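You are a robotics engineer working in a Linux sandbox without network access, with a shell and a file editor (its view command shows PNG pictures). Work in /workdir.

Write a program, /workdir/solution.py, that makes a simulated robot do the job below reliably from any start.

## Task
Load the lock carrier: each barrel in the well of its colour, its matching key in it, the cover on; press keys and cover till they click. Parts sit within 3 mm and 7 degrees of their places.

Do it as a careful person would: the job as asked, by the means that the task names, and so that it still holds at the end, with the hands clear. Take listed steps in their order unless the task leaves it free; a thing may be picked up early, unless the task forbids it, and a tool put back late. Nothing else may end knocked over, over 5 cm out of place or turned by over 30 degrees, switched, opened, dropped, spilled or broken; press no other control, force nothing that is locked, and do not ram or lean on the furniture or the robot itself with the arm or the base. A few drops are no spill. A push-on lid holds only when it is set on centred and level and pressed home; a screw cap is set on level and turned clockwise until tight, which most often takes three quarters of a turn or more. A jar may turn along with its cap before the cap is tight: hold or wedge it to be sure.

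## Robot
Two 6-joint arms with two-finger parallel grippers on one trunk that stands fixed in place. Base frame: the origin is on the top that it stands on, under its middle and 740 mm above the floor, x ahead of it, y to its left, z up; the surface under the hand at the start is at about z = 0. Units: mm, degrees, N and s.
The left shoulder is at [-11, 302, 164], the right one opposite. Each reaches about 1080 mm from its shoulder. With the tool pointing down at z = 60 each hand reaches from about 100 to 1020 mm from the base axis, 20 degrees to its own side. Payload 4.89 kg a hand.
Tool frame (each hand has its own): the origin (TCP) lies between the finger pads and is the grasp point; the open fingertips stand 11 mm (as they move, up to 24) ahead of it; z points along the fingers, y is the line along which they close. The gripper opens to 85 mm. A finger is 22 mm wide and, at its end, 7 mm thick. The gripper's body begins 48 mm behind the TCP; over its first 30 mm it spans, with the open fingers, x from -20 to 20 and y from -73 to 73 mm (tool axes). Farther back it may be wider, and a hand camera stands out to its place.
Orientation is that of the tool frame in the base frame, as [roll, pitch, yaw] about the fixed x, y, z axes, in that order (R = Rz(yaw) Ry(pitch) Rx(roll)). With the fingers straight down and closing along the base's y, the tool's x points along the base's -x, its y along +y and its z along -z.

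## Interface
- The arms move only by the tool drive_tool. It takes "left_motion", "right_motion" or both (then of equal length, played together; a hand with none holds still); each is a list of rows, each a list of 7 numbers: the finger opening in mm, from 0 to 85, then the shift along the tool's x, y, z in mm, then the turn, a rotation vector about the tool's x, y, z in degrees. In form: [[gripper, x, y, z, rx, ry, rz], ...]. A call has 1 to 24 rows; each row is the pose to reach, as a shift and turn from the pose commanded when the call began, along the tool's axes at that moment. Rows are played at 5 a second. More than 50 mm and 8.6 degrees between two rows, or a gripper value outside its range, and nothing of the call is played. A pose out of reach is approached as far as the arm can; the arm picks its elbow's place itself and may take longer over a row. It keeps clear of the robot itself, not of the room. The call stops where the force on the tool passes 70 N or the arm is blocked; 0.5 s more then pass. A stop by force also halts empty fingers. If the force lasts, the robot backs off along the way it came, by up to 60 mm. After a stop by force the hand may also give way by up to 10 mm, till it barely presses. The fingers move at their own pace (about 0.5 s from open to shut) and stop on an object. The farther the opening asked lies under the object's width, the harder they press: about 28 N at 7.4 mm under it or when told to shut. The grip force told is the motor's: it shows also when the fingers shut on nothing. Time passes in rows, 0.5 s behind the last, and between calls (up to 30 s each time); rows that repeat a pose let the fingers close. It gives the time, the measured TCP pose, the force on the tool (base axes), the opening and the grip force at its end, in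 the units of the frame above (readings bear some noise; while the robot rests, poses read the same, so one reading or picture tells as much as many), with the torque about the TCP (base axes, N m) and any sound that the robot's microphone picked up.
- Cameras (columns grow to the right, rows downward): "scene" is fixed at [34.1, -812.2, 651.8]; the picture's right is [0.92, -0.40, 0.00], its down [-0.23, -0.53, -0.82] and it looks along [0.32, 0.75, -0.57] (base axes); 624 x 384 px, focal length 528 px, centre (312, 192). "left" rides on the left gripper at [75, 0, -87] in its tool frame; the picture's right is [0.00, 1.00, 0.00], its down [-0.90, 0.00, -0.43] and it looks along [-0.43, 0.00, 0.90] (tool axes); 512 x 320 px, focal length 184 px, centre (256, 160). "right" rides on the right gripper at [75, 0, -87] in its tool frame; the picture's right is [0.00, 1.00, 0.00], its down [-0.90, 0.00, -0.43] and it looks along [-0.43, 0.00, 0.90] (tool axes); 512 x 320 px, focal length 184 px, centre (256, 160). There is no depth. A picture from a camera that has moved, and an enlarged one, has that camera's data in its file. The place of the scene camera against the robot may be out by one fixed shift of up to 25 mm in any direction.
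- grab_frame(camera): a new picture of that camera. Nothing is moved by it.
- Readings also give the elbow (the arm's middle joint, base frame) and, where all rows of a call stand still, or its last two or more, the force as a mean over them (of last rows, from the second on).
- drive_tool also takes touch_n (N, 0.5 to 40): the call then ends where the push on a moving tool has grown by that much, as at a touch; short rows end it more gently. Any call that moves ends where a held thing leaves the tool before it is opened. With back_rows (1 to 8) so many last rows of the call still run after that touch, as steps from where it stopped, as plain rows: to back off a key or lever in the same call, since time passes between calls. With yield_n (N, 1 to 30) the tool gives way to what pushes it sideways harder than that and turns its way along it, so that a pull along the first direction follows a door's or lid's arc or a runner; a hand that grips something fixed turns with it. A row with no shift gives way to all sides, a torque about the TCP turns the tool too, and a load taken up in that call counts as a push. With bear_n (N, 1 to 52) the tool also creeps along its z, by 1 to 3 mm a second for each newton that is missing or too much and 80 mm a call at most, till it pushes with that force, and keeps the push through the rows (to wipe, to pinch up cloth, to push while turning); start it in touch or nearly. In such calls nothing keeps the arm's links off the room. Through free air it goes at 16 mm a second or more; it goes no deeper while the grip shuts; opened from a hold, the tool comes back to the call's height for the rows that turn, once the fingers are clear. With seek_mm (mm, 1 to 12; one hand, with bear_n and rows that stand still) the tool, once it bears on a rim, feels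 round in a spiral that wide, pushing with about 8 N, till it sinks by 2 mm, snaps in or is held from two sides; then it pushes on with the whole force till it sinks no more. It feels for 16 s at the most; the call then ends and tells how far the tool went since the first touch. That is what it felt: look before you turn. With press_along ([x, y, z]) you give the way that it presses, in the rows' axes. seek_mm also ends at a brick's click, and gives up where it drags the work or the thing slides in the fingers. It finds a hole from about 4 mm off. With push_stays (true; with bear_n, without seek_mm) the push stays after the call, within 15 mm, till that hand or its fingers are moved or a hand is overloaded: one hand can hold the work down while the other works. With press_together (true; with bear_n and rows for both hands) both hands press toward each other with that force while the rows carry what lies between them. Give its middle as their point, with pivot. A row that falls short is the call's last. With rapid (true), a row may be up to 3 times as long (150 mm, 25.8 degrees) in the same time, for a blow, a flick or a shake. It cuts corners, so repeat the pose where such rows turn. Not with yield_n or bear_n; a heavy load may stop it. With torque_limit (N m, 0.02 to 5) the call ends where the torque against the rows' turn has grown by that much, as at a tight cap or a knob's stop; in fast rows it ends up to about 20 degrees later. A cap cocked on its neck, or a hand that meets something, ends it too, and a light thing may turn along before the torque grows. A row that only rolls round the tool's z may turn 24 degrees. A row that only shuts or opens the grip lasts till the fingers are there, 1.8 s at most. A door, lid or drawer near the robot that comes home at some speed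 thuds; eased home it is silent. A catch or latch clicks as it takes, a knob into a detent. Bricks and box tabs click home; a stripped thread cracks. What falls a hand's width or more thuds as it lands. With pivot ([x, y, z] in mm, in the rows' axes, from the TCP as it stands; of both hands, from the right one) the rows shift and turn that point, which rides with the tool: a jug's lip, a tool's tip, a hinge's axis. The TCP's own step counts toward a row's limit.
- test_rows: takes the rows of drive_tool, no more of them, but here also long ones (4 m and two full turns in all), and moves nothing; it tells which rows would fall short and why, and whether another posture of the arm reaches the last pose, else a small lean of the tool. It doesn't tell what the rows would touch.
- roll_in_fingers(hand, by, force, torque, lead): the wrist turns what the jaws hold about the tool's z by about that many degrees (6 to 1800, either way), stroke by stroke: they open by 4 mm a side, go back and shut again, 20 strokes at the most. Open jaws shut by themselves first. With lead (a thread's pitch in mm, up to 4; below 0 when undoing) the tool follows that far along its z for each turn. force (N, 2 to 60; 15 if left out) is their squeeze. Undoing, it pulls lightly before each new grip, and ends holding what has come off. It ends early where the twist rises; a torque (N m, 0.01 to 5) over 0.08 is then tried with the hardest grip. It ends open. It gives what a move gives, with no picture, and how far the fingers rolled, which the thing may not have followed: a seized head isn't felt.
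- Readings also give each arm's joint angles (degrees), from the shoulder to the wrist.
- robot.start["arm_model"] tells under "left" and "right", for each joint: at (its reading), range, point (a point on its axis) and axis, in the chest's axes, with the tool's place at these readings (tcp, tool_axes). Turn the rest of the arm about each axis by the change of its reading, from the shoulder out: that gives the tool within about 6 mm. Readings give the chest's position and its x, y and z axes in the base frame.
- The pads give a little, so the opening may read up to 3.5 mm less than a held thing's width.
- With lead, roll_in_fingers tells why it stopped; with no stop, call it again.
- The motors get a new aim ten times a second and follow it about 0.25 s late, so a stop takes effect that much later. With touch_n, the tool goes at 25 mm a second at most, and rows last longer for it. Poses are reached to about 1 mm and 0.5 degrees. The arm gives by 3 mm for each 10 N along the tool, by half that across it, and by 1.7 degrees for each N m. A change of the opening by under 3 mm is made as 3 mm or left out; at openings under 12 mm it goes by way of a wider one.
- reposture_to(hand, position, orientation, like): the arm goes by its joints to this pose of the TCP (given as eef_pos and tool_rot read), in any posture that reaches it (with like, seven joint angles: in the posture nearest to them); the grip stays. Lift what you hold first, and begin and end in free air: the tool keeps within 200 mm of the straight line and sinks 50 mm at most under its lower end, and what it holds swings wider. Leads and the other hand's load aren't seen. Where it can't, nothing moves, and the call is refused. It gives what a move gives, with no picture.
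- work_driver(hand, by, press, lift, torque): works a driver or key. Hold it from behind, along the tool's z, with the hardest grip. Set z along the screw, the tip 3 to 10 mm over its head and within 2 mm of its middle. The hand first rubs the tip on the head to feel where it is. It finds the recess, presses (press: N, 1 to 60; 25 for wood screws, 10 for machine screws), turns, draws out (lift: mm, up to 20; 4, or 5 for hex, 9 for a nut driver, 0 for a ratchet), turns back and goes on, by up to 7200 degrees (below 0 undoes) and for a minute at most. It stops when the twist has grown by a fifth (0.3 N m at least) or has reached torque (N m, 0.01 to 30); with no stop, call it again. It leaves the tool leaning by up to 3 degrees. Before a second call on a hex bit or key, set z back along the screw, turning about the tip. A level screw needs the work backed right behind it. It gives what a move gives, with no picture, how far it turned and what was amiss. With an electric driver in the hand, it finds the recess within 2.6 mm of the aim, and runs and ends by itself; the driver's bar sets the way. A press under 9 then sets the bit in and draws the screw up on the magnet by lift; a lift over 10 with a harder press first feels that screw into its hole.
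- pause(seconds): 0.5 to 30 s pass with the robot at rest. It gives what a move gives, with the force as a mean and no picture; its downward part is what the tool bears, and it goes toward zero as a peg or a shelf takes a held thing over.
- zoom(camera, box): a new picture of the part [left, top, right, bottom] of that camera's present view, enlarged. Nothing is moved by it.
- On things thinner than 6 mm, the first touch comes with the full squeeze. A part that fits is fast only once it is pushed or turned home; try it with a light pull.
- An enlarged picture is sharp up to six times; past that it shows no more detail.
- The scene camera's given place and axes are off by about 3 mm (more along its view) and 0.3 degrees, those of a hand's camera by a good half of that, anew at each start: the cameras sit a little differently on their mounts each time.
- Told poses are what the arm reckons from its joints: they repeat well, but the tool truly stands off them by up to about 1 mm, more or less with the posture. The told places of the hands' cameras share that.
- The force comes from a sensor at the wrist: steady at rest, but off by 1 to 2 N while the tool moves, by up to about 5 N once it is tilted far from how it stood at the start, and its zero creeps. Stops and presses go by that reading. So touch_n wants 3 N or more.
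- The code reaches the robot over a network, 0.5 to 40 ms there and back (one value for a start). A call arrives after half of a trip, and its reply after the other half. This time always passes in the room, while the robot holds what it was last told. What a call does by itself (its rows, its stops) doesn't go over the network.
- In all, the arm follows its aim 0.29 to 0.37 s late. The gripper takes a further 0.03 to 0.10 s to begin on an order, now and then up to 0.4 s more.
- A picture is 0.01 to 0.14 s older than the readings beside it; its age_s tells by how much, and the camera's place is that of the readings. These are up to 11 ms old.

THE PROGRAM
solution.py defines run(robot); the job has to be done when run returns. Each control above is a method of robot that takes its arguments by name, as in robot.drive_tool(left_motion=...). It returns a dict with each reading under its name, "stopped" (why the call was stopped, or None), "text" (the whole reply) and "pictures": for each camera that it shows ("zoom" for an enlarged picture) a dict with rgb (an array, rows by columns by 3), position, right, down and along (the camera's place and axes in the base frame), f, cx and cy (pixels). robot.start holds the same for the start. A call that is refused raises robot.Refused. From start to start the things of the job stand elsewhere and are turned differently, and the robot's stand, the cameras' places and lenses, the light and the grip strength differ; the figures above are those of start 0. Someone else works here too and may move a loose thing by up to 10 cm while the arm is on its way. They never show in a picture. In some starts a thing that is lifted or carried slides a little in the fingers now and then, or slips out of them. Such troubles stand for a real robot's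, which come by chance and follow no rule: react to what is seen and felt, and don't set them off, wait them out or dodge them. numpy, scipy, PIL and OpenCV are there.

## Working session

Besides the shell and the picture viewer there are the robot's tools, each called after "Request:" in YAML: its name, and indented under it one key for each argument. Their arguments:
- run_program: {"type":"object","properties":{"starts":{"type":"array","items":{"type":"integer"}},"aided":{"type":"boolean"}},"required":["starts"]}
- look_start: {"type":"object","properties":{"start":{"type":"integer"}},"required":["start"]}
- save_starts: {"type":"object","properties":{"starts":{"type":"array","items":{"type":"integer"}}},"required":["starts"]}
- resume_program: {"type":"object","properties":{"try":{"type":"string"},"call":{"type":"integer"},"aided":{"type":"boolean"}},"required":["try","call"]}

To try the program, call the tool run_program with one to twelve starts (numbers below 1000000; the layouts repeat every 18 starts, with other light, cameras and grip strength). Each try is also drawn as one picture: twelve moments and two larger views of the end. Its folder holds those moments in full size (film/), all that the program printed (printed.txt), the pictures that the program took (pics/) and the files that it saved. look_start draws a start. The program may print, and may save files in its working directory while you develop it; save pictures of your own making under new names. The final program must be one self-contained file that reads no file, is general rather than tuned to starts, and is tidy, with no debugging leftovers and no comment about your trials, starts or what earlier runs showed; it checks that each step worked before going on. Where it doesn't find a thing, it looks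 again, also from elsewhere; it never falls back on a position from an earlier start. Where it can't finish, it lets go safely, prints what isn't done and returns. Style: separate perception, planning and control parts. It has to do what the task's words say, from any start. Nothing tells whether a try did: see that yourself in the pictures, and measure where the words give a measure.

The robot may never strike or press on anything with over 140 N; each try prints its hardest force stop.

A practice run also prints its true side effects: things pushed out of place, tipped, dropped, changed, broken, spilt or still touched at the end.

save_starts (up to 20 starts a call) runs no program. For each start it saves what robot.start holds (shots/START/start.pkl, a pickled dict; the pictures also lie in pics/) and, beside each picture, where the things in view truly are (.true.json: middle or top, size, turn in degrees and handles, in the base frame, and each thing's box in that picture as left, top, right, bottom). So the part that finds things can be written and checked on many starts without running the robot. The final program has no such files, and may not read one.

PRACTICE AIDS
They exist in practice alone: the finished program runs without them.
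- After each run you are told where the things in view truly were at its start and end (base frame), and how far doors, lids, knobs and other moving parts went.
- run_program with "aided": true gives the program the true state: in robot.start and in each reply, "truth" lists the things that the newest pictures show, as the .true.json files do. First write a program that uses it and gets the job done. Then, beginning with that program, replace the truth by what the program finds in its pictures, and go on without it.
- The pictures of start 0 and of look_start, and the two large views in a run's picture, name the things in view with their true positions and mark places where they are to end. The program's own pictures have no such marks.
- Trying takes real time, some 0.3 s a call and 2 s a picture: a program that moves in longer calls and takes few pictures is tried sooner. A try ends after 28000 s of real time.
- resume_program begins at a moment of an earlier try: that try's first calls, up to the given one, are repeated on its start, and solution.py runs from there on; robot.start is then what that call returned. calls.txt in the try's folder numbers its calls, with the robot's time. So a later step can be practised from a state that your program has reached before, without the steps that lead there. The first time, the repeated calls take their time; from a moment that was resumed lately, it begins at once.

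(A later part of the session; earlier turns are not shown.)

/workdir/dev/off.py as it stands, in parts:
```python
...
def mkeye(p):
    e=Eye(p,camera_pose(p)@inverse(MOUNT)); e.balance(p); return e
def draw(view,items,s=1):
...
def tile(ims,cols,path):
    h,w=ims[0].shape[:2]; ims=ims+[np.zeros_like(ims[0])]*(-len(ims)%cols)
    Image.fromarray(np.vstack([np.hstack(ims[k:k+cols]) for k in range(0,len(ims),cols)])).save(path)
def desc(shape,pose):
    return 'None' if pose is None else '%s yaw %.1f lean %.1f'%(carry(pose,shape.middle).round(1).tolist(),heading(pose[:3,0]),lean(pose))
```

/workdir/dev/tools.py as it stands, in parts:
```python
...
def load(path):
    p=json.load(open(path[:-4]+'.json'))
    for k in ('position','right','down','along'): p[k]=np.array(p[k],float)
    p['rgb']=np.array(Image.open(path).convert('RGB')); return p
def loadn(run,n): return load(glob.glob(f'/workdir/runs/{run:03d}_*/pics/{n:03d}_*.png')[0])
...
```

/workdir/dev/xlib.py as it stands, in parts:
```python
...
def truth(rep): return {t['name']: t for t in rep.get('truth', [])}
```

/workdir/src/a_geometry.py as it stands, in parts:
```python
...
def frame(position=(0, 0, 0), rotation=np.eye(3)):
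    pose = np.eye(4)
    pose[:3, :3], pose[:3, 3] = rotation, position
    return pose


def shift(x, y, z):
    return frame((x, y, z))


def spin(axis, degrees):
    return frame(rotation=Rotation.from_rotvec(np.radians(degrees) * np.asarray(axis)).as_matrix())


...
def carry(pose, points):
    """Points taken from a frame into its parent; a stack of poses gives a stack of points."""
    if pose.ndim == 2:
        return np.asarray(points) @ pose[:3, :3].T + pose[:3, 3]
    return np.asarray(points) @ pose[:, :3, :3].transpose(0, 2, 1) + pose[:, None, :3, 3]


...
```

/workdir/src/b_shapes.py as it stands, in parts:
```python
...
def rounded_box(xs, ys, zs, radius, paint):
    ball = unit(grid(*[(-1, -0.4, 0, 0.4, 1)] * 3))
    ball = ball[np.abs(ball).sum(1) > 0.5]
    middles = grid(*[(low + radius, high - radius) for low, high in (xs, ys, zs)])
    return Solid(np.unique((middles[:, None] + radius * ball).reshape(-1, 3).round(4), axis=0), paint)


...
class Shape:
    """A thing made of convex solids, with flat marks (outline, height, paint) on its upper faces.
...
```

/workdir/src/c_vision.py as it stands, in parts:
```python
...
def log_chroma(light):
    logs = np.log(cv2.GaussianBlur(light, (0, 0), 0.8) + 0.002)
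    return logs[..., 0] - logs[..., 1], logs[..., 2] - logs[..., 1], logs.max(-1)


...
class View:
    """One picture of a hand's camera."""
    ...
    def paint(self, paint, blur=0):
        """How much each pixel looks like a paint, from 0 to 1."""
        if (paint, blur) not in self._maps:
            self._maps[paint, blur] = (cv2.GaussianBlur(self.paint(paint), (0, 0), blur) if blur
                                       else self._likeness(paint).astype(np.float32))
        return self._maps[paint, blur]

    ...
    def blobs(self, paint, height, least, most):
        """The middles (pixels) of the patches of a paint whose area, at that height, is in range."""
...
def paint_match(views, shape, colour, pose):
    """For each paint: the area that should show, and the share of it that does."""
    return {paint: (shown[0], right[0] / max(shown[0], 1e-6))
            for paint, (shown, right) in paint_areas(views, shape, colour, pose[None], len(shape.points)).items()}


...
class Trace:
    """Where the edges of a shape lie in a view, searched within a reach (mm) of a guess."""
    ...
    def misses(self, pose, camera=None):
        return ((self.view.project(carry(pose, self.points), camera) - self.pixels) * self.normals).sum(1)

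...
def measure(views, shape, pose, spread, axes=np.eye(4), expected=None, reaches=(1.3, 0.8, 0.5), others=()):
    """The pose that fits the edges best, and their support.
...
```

```bash
cd /workdir; cat > dev/t2.py <<'E'
exec(open('/workdir/dev/off.py').read())
PAL={'red':(255,0,0),'maroon':(128,0,60),'purple':(160,0,255),'blue':(0,60,255),'green':(0,200,0),'yellow':(255,255,0),'brass':(170,110,0),'white':(255,255,255),'table':(120,120,100),'dark':(40,40,60)}
def cls(v): return np.clip(sum(v.paint(k)[...,None]*np.array(c) for k,c in PAL.items())*v.free[...,None],0,255).astype('u1')
if __name__=='__main__':
  ims=[]
  for run,ks in [('006_start25',[3,-3]),('007_start32',[1,5])]:
    run='/workdir/runs/'+run
    T=json.load(open(run+'/truth.json')); fs=[f for f in sorted(glob.glob(run+'/pics/*.png')) if '/000_' not in f]
    ps=[load(f) for f in fs]; L=mkeye(ps[0]); R=mkeye(ps[-4])
    V=[View(L,p,85) for p in ps[:-4]]+[View(R,p,85) for p in ps[-4:]]
    for k in ks: ims+=[draw(V[k],[]),cls(V[k])]
    for col in COLOURS:
        th=T[col+' lock barrel']
        if th['tilt']: continue
        pose=frame([*th['centre'][:2],th['foot_top_z'][0]])@spin(Z,th['yaw'])
        print(col,[{k:(round(a),round(float(b),2)) for k,(a,b) in paint_match([v],BARREL,col,pose).items() if k!='hole'} for v in V[:4]],[len(v.blobs(col,25,40,1800)) for v in V[:4]])
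  tile(ims,2,'/workdir/pics/m1.png')
E
python3 dev/t2.py
```

```text
red [{'own': (349, 0.59), 'brass': (247, 0.12)}, {'own': (349, 0.7), 'brass': (247, 0.23)}, {'own': (377, 0.61), 'brass': (280, 0.21)}, {'own': (377, 0.72), 'brass': (280, 0.44)}] [5, 3, 7, 6]
green [{'own': (342, 0.6), 'brass': (221, 0.28)}, {'own': (342, 0.67), 'brass': (221, 0.24)}, {'own': (379, 0.45), 'brass': (291, 0.2)}, {'own': (379, 0.57), 'brass': (291, 0.23)}] [4, 1, 6, 4]
yellow [{'own': (369, 0.19), 'brass': (297, 0.6)}, {'own': (369, 0.4), 'brass': (297, 0.67)}, {'own': (362, 0.24), 'brass': (254, 0.87)}, {'own': (362, 0.36), 'brass': (254, 0.76)}] [5, 2, 5, 4]
purple [{'own': (410, 0.36), 'brass': (344, 0.02)}, {'own': (410, 0.57), 'brass': (344, 0.19)}, {'own': (416, 0.47), 'brass': (361, 0.01)}, {'own': (416, 0.59), 'brass': (360, 0.34)}] [5, 1, 5, 4]
red [{'own': (301, 0.2), 'brass': (303, 0.42)}, {'own': (361, 0.43), 'brass': (316, 0.42)}, {'own': (385, 0.25), 'brass': (307, 0.22)}, {'own': (341, 0.48), 'brass': (307, 0.33)}] [5, 5, 6, 5]
green [{'own': (371, 0.67), 'brass': (271, 0.31)}, {'own': (371, 0.69), 'brass': (271, 0.47)}, {'own': (324, 0.48), 'brass': (200, 0.42)}, {'own': (324, 0.58), 'brass': (200, 0.37)}] [4, 2, 4, 4]
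yellow [{'own': (422, 0.3), 'brass': (362, 0.68)}, {'own': (422, 0.47), 'brass': (362, 0.68)}, {'own': (329, 0.24), 'brass': (207, 0.83)}, {'own': (329, 0.33), 'brass': (207, 0.68)}] [3, 2, 4, 4]
white [{'own': (364, 0.73), 'brass': (276, 0.0)}, {'own': (364, 0.7), 'brass': (276, 0.13)}, {'own': (406, 0.71), 'brass': (361, 0.04)}, {'own': (422, 0.69), 'brass': (383, 0.3)}] [6, 2, 10, 5]
```

View /workdir/pics/m1.png

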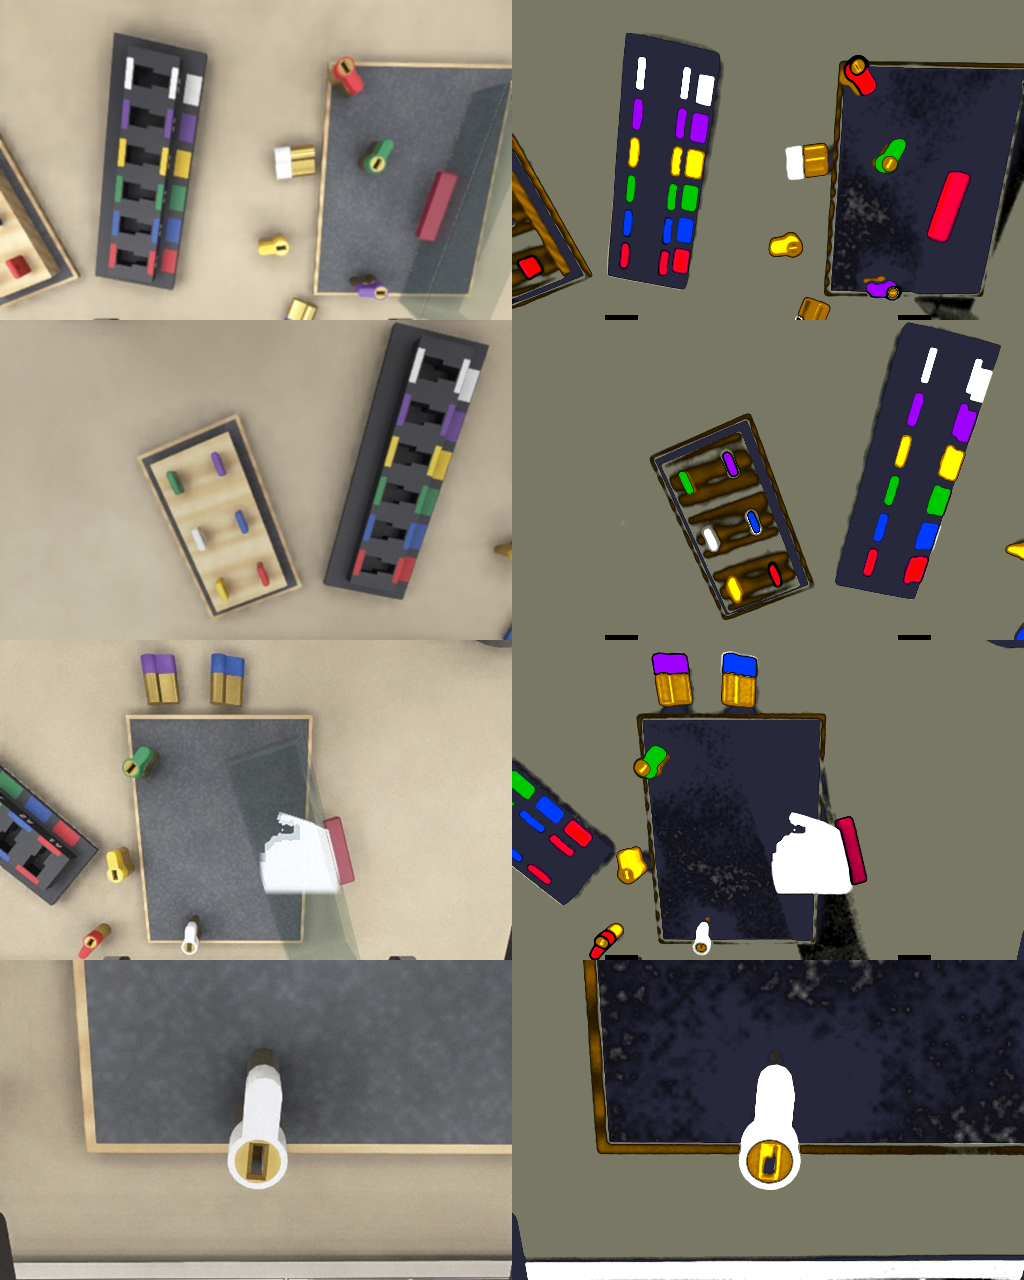

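```bash
cd /workdir; cat > dev/t3.py <<'E'
exec(open('/workdir/dev/off.py').read())
import pickle
ims=[]
for run in sorted(glob.glob('/workdir/runs/00[67]_*')):
    fs=[f for f in sorted(glob.glob(run+'/pics/*.png')) if '/000_' not in f]
    L=mkeye(load(fs[0])); v=View(L,load(fs[-5]),85)
    r,b,l=log_chroma(cv2.GaussianBlur(v.light,(0,0),1.2)); g=-r-0.52*b
    ims.append(cv2.resize(cv2.applyColorMap(np.clip((g+.1)/.5*255,0,255).astype('u1'),cv2.COLORMAP_TURBO)[...,::-1],None,fx=.6,fy=.6))
tile(ims,4,'/workdir/pics/m1.png')
x=pickle.load(open('/workdir/dev/cal4.pkl','rb'))
from tools import loadn
L=mkeye(loadn(4,65)); L.error=x[:6]; L.calibrated=True
V=[View(L,loadn(4,n),85) for n in (30,34,37,41)]
def cost(S,pose,V):
    out=[]
    pose,s=measure(V,S,pose,(5,5,5,5,5,5))
    for v in V:
        p,s=measure([v],S,pose,(.3,.3,.3,.1,.1,.1),reaches=(.8,.5)); t=Trace(v,S,p,.8); m=np.minimum(abs(t.misses(p))/t.scale,.5); out.append((m*t.weights).sum()/t.weights.sum())
    return np.mean(out).round(3),pose
for w,r in itertools.product((10,12,14,16),(1.5,2.,3.)):
    h=rounded_box((-35,35),(-w/2,w/2),(75,93),r,'maroon'); S=Shape([h],edge_spacing=1.5)
    c,pose=cost(S,frame((422,253,37))@spin(Z,15)@spin(X,90)@shift(0,0,-46.5),V); print(w,r,c,carry(pose,[0,0,46.5]).round(1),end=' | ')
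print()
V=[View(L,loadn(4,n),85) for n in (21,23,26)]
c,pose=cost(BARREL,frame((350,87,9))@spin(Z,-159),V); print('barrel',c,desc(BARREL,pose))
ims=[draw(v,[(BARREL,pose)],2)[40:600,250:770] for v in V]; tile(ims,3,'/workdir/pics/m2.png')
R=mkeye(loadn(4,47)); V=[View(R,loadn(4,44),85)]
for r in (1.5,2,2.5,3):
    S=Shape([rounded_box((-3.5,3.5),(-11,11),(0,24),r,'own')]); c,pose=cost(S,frame((308,-250,30))@spin(Z,-77),V); print(r,c,desc(S,pose))
E
python3 dev/t3.py
```

```text
10 1.5 0.169 [421.1 252.1  38.9] | 10 2.0 0.171 [421.  251.9  41. ] | 10 3.0 0.203 [421.8 252.8  36.8] | 12 1.5 0.192 [421.3 252.3  36. ] | 12 2.0 0.169 [421.2 252.2  36.9] | 12 3.0 0.161 [421.1 252.   40.6] | 14 1.5 0.22 [421.5 252.3  34.9] | 14 2.0 0.168 [421.3 252.3  35.8] | 14 3.0 0.119 [421.3 252.3  37.1] | 16 1.5 0.154 [421.8 252.6  35.7] | 16 2.0 0.195 [421.3 252.3  35.1] | 16 3.0 0.142 [421.3 252.4  36.1] | 
barrel 0.133 [349.8, 86.3, 29.6] yaw -159.5 lean 0.2
1.5 0.129 [308.6, -250.7, 37.4] yaw -77.1 lean 4.5
2 0.044 [308.5, -250.1, 38.7] yaw -77.3 lean 1.5
2.5 0.115 [308.3, -249.4, 39.4] yaw -77.1 lean 2.3
3 0.046 [308.2, -248.8, 40.7] yaw -77.3 lean 1.1
```

View /workdir/pics/m1.png

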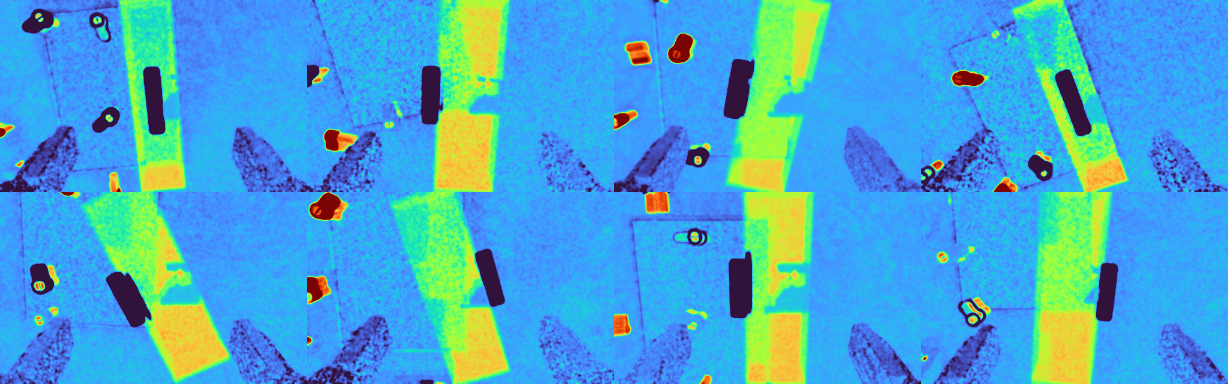

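View /workdir/pics/m2.png

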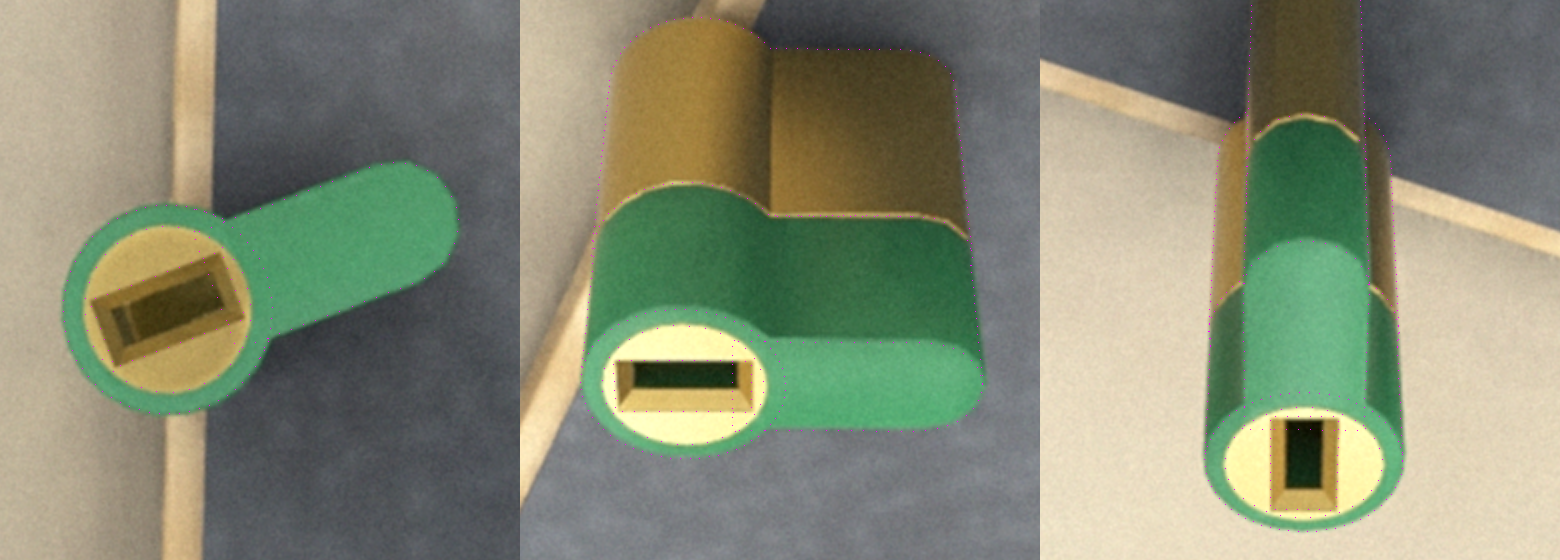

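```bash
cd /workdir; ls; ls src dev runs | head -100; wc -l src/*.py; cat src/a_geometry.py src/b_shapes.py
```

```text
dev
pics
runs
shots
solution.py
src
start0
survey.py
survey.txt
dev:
c1.py
cal4.pkl
m1.py
m2.py
m3.py
mont.py
off.py
t1.py
t2.py
t3.py
tools.py
x1.py
x2.py
x3.py
x4.py
xlib.py

runs:
002_start1
003_start0
004_start0
005_start0
006_start20
006_start22
006_start25
006_start28
007_start19
007_start32
007_start33
007_start35

src:
a_geometry.py
b_shapes.py
c_vision.py
d_things.py
   93 src/a_geometry.py
  203 src/b_shapes.py
  332 src/c_vision.py
  106 src/d_things.py
  734 total
"""Load the lock carrier: barrels into their wells, keys into the barrels, the cover on top.

The file has five parts: geometry, the shapes of the things, perception, planning and control,
followed by the job that ties them together. Lengths are in mm, angles in degrees, forces in N.
A pose is a 4 x 4 matrix in the base frame unless its name says otherwise.
"""
import itertools

import cv2
import numpy as np
from scipy import ndimage
from scipy.optimize import least_squares
from scipy.spatial import ConvexHull
from scipy.spatial.transform import Rotation

# ======================================================================================
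# Geometry
# ======================================================================================

X, Y, Z = np.eye(3)


def frame(position=(0, 0, 0), rotation=np.eye(3)):
    pose = np.eye(4)
    pose[:3, :3], pose[:3, 3] = rotation, position
    return pose


def shift(x, y, z):
    return frame((x, y, z))


def spin(axis, degrees):
    return frame(rotation=Rotation.from_rotvec(np.radians(degrees) * np.asarray(axis)).as_matrix())


def nudge(step):
    """The pose of a shift followed by a rotation vector (six numbers)."""
    return frame(step[:3], Rotation.from_rotvec(np.radians(step[3:6])).as_matrix())


def inverse(pose):
    return frame(-pose[:3, :3].T @ pose[:3, 3], pose[:3, :3].T)


def offset(start, end):
    """The six numbers for which start @ nudge(numbers) is end."""
    relative = inverse(start) @ end
    return np.r_[relative[:3, 3], np.degrees(Rotation.from_matrix(relative[:3, :3]).as_rotvec())]


def apart(first, second):
    """The distance and the angle between two poses."""
    step = offset(first, second)
    return np.linalg.norm(step[:3]), np.linalg.norm(step[3:])


def carry(pose, points):
    """Points taken from a frame into its parent; a stack of poses gives a stack of points."""
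    if pose.ndim == 2:
        return np.asarray(points) @ pose[:3, :3].T + pose[:3, 3]
    return np.asarray(points) @ pose[:, :3, :3].transpose(0, 2, 1) + pose[:, None, :3, 3]


def raised(pose, height):
    return shift(0, 0, height) @ pose


def unit(vectors):
    return vectors / np.maximum(np.linalg.norm(vectors, axis=-1, keepdims=True), 1e-9)


def heading(vector):
    return np.degrees(np.arctan2(vector[1], vector[0]))


def lean(pose):
    """The angle between the z axis of a pose and the vertical."""
    return np.degrees(np.arccos(np.clip(pose[2, 2], -1, 1)))


def levelled(pose):
    return frame(pose[:3, 3]) @ spin(Z, heading(pose[:3, 0]))


def between(start, end, count):
    """So many poses along the straight way from start (left out) to end."""
    step = offset(start, end)
    return [start @ nudge(step * k / count) for k in range(1, count + 1)]


def grid(*axes):
    return np.array(list(itertools.product(*axes)), float)


# ======================================================================================
# Shapes
# ======================================================================================

COLOURS = ("red", "blue", "green", "yellow", "purple", "white")

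BARREL_HEIGHT, SLEEVE_FOOT, KEYWAY_Y = 41.0, 25.0, 8.0
KEY_HEAD, KEY_BLADE = 24.0, 20.0
PLATE_TOP, CARRIER_TOP, WELL_FLOOR = 16.0, 34.0, 10.0
WELL_X = np.arange(-90.0, 91.0, 36.0)
COVER_TOP, HANDLE_TOP = 75.0, 93.0
BOARD_TOP, KEY_SHOULDER = 9.0, 30.0


class Solid:
    """A convex body."""

    def __init__(self, corners, paint=None):
        self.corners, self.paint = np.asarray(corners, float), paint
        self.hull = ConvexHull(self.corners)
        self.planes = np.unique(self.hull.equations.round(5), axis=0)

    def moved(self, pose):
        return Solid(carry(pose, self.corners), self.paint)

    def distance(self, points):
        """A lower bound of the distance to the body; negative inside."""
        return (points @ self.planes[:, :3].T + self.planes[:, 3]).max(-1)

    def hides(self, points, eye, margin=0.0):
        """Which points lie behind the body, grown by the margin, as seen from the eye."""
        at_eye = self.planes[:, :3] @ eye + self.planes[:, 3] - margin
        slope = (points - eye) @ self.planes[:, :3].T
        with np.errstate(divide="ignore", invalid="ignore"):
            crossing = -at_eye / slope
        enters = np.where(slope < 0, crossing, 0).max(-1)
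        leaves = np.where(slope >= 0, crossing, 1).min(-1)
        return np.maximum(enters, 0) < np.minimum(leaves, 1)

    def surface(self, spacing):
        """Evenly spread points of the surface, their normals and the area that each stands for."""
        triangles = self.corners[self.hull.simplices]
        sides = triangles[:, 1:] - triangles[:, :1]
        areas = np.linalg.norm(np.cross(sides[:, 0], sides[:, 1]), axis=1) / 2
        count = int(areas.sum() / spacing ** 2) + 1
        index = np.arange(count) + 0.5
        chosen = np.searchsorted(np.cumsum(areas), index * areas.sum() / count)
        weights = np.outer(index, (0.7548777, 0.5698403)) % 1
        weights = np.where(weights.sum(1, keepdims=True) > 1, 1 - weights, weights)
        points = triangles[chosen, 0] + np.einsum("ij,ijk->ik", weights, sides[chosen])
        return points, self.hull.equations[chosen, :3], np.full(count, areas.sum() / count)

    def edges(self):
        """Each edge as its two ends and the normals of the faces that meet in it."""
        normals = self.hull.equations[:, :3]
        for face, (corners, neighbours) in enumerate(zip(self.hull.simplices, self.hull.neighbors)):
            for k, other in enumerate(neighbours):
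                if other > face and normals[face] @ normals[other] < 0.9999:
                    yield (*self.corners[np.delete(corners, k)], normals[face], normals[other])


def box(xs, ys, zs, paint=None):
    return Solid(grid(xs, ys, zs), paint)


def rounded_box(xs, ys, zs, radius, paint):
    ball = unit(grid(*[(-1, -0.4, 0, 0.4, 1)] * 3))
    ball = ball[np.abs(ball).sum(1) > 0.5]
    middles = grid(*[(low + radius, high - radius) for low, high in (xs, ys, zs)])
    return Solid(np.unique((middles[:, None] + radius * ball).reshape(-1, 3).round(4), axis=0), paint)


def ring(radius, y, sides=32):
    angles = np.arange(sides) * 2 * np.pi / sides
    return np.c_[radius * np.cos(angles), y + radius * np.sin(angles)]


def rectangle(x, y, width, length):
    return np.array([x, y]) + np.array([(-1, -1), (1, -1), (1, 1), (-1, 1)]) * (width / 2, length / 2)


def at_height(outline, z):
    return np.c_[outline, np.full(len(outline), z)]


def prism(outline, low, high, paint=None):
    return Solid(np.r_[at_height(outline, low), at_height(outline, high)], paint)


class Shape:
    """A thing made of convex solids, with flat marks (outline, height, paint) on its upper faces.

    It is kept as painted points of its surface, which serve to find it in a picture, and as
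    points along its edges, which serve to measure it.
    """

    def __init__(self, solids, marks=(), spacing=2.0, edge_spacing=1.0, outlined=None):
        self.solids = solids
        self.corners = np.concatenate([solid.corners for solid in solids])
        self.middle = (self.corners.min(0) + self.corners.max(0)) / 2
        self.radius = np.linalg.norm(self.corners - self.middle, axis=1).max()
        self.spacing = spacing
        self._sample_surface(marks, spacing)
        self._sample_edges(solids if outlined is None else outlined, marks, edge_spacing)

    def _buried(self, points, depth):
        return np.any([solid.distance(points) < -depth for solid in self.solids], axis=0)

    def _sample_surface(self, marks, spacing):
        painted = [solid for solid in self.solids if solid.paint]
        samples = [solid.surface(spacing) for solid in painted]
        points, normals, areas = (np.concatenate(part) for part in zip(*samples))
        paints = np.repeat([solid.paint for solid in painted], [len(s[0]) for s in samples]).astype(object)
        for outline, z, paint in marks:
            paints[prism(outline, z - 0.1, z + 0.1).distance(points) < 0] = paint
        bare = ~self._buried(points + 0.3 * normals, 0.01)
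        order = np.random.default_rng(0).permutation(np.flatnonzero(bare))
        self.points, self.normals, self.areas, self.paints = (a[order] for a in (points, normals, areas, paints))

    def _sample_edges(self, solids, marks, spacing):
        edges = [(*edge, edge[2] @ edge[3] < 0.6) for solid in solids for edge in solid.edges()]
        for outline, z, _ in marks:
            corners = at_height(outline, z)
            edges += [(a, b, Z, Z, True) for a, b in zip(corners, np.roll(corners, 1, axis=0))]
        rows = []
        for a, b, first, second, sharp in edges:
            count = max(1, round(np.linalg.norm(b - a) / spacing))
            rows += [np.r_[a + (b - a) * (k + 0.5) / count, unit(b - a), first, second, sharp] for k in range(count)]
        rows = np.array(rows)
        rows = rows[~self._buried(rows[:, :3] + 0.15 * unit(rows[:, 6:9] + rows[:, 9:12]), 0.01)]
        self.edge_points, self.edge_tangents = rows[:, :3], rows[:, 3:6]
        self.edge_normals, self.edge_sharp = rows[:, 6:12].reshape(-1, 2, 3), rows[:, 12] > 0

    def visible_edges(self, eye):
        """The edge points that show from an eye in the shape's frame: creases and the outline."""
        facing = np.einsum("ijk,ik->ij", self.edge_normals, eye - self.edge_points) > 0
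        shown = np.flatnonzero(np.where(self.edge_sharp, facing.any(1), facing[:, 0] != facing[:, 1]))
        for solid in self.solids:
            if solid.paint:
                shown = shown[~solid.hides(self.edge_points[shown], eye, -0.05)]
        return shown

    def resting(self, rotation):
        """The shape turned like this, with its middle over the origin and its foot at z = 0."""
        middle = carry(rotation, self.middle)
        return shift(-middle[0], -middle[1], -carry(rotation, self.corners)[:, 2].min()) @ rotation


def barrel_shape():
    """Origin in the middle of the foot, the round end with the keyway toward +y."""
    def profile(less):
        return ring(8.5 - less, KEYWAY_Y), np.r_[ring(5 - less / 2, -11.5 + less / 2, 16), rectangle(0, 0, 10 - less, 8)]
    solids = [prism(outline, 0, SLEEVE_FOOT, "brass") for outline in profile(0)]
    solids += [prism(outline, SLEEVE_FOOT, BARREL_HEIGHT, "own") for outline in profile(0.2)]
    marks = [(ring(6.6, KEYWAY_Y), BARREL_HEIGHT, "brass"), (rectangle(0, KEYWAY_Y, 5.65, 11.1), BARREL_HEIGHT, "hole")]
    return Shape(solids, marks, spacing=1.8)


def key_shape():
    """Origin at the shoulder, the blade toward -z, the flat sides facing along x."""
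    blade = np.r_[grid((-1.25, 1.25), (-4, 4), (0, 3 - KEY_BLADE)), grid((-1.25, 1.25), (-1.8, 1.8), [-KEY_BLADE])]
    return Shape([rounded_box((-3.5, 3.5), (-11, 11), (0, KEY_HEAD), 2.2, "own"), Solid(blade, "steel")], spacing=1.4)


def carrier_shape():
    """Origin in the middle of the foot, the wells in a row along x, their wide ends toward +y."""
    plate = box((-124.6, 124.6), (-44.8, 44.8), (0, PLATE_TOP), "dark")
    block = box((-113, 113), (-24, 24), (PLATE_TOP, CARRIER_TOP), "dark")
    marks = [(rectangle(x, y, 26.1, 5.6), CARRIER_TOP, "label") for x in WELL_X for y in (-21, 21)]
    marks += [(rectangle(x, -36, 26.1, 14.5), PLATE_TOP, "label") for x in WELL_X]
    return Shape([plate, block], marks, spacing=3.0, edge_spacing=2.5, outlined=[])


def cover_shape():
    """Origin in the middle of the open rim. Only the handle is opaque."""
    handle = rounded_box((-35, 35), (-7, 7), (COVER_TOP, HANDLE_TOP), 2.0, "maroon")
    return Shape([handle, box((-117, 117), (-28, 28), (0, COVER_TOP))], spacing=2.0, edge_spacing=1.5, outlined=[handle])


BARREL, KEY, CARRIER, COVER = barrel_shape(), key_shape(), carrier_shape(), cover_shape()


def fingertip(opening):
    """How far the fingertips stand ahead of the TCP."""
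    return np.sqrt(57.0 ** 2 - (opening / 2 - 5.5) ** 2) - 32.4


def finger_solids(opening):
    """The fingers and their links in the tool frame."""
    tip, half = fingertip(opening), opening / 2
    pad = grid((-11, 11), (half, half + 7.5), (tip - 38, tip))
    back = grid((-7.5, 7.5), (half + 7, half + 13), (tip - 38, tip - 5))
    link = np.r_[grid((-14, 14), (half + 1, half + 20), [tip - 37]), grid((-17, 17), [half + 32], [tip - 47]),
                 grid((-20, 20), (8, 69), [-80])]
    return [Solid(corners * (1, side, 1)) for corners in (pad, back, link) for side in (1, -1)]


PALM = box((-20, 20), (-42, 42), (-98, -47))
HAND_BODY = [PALM, prism(ring(38, 0, 12), -215, -96), box((-56, -28), (-18, 18), (-124, -80)),
             box((-14, 14), (-14, 14), (-14, 14)).moved(shift(81, 0, -99) @ spin(Y, -25.5)),
             Solid(np.r_[grid([36], (-7, 7), (-127, -112)), grid([72], (-7, 7), (-112, -97))])]
```

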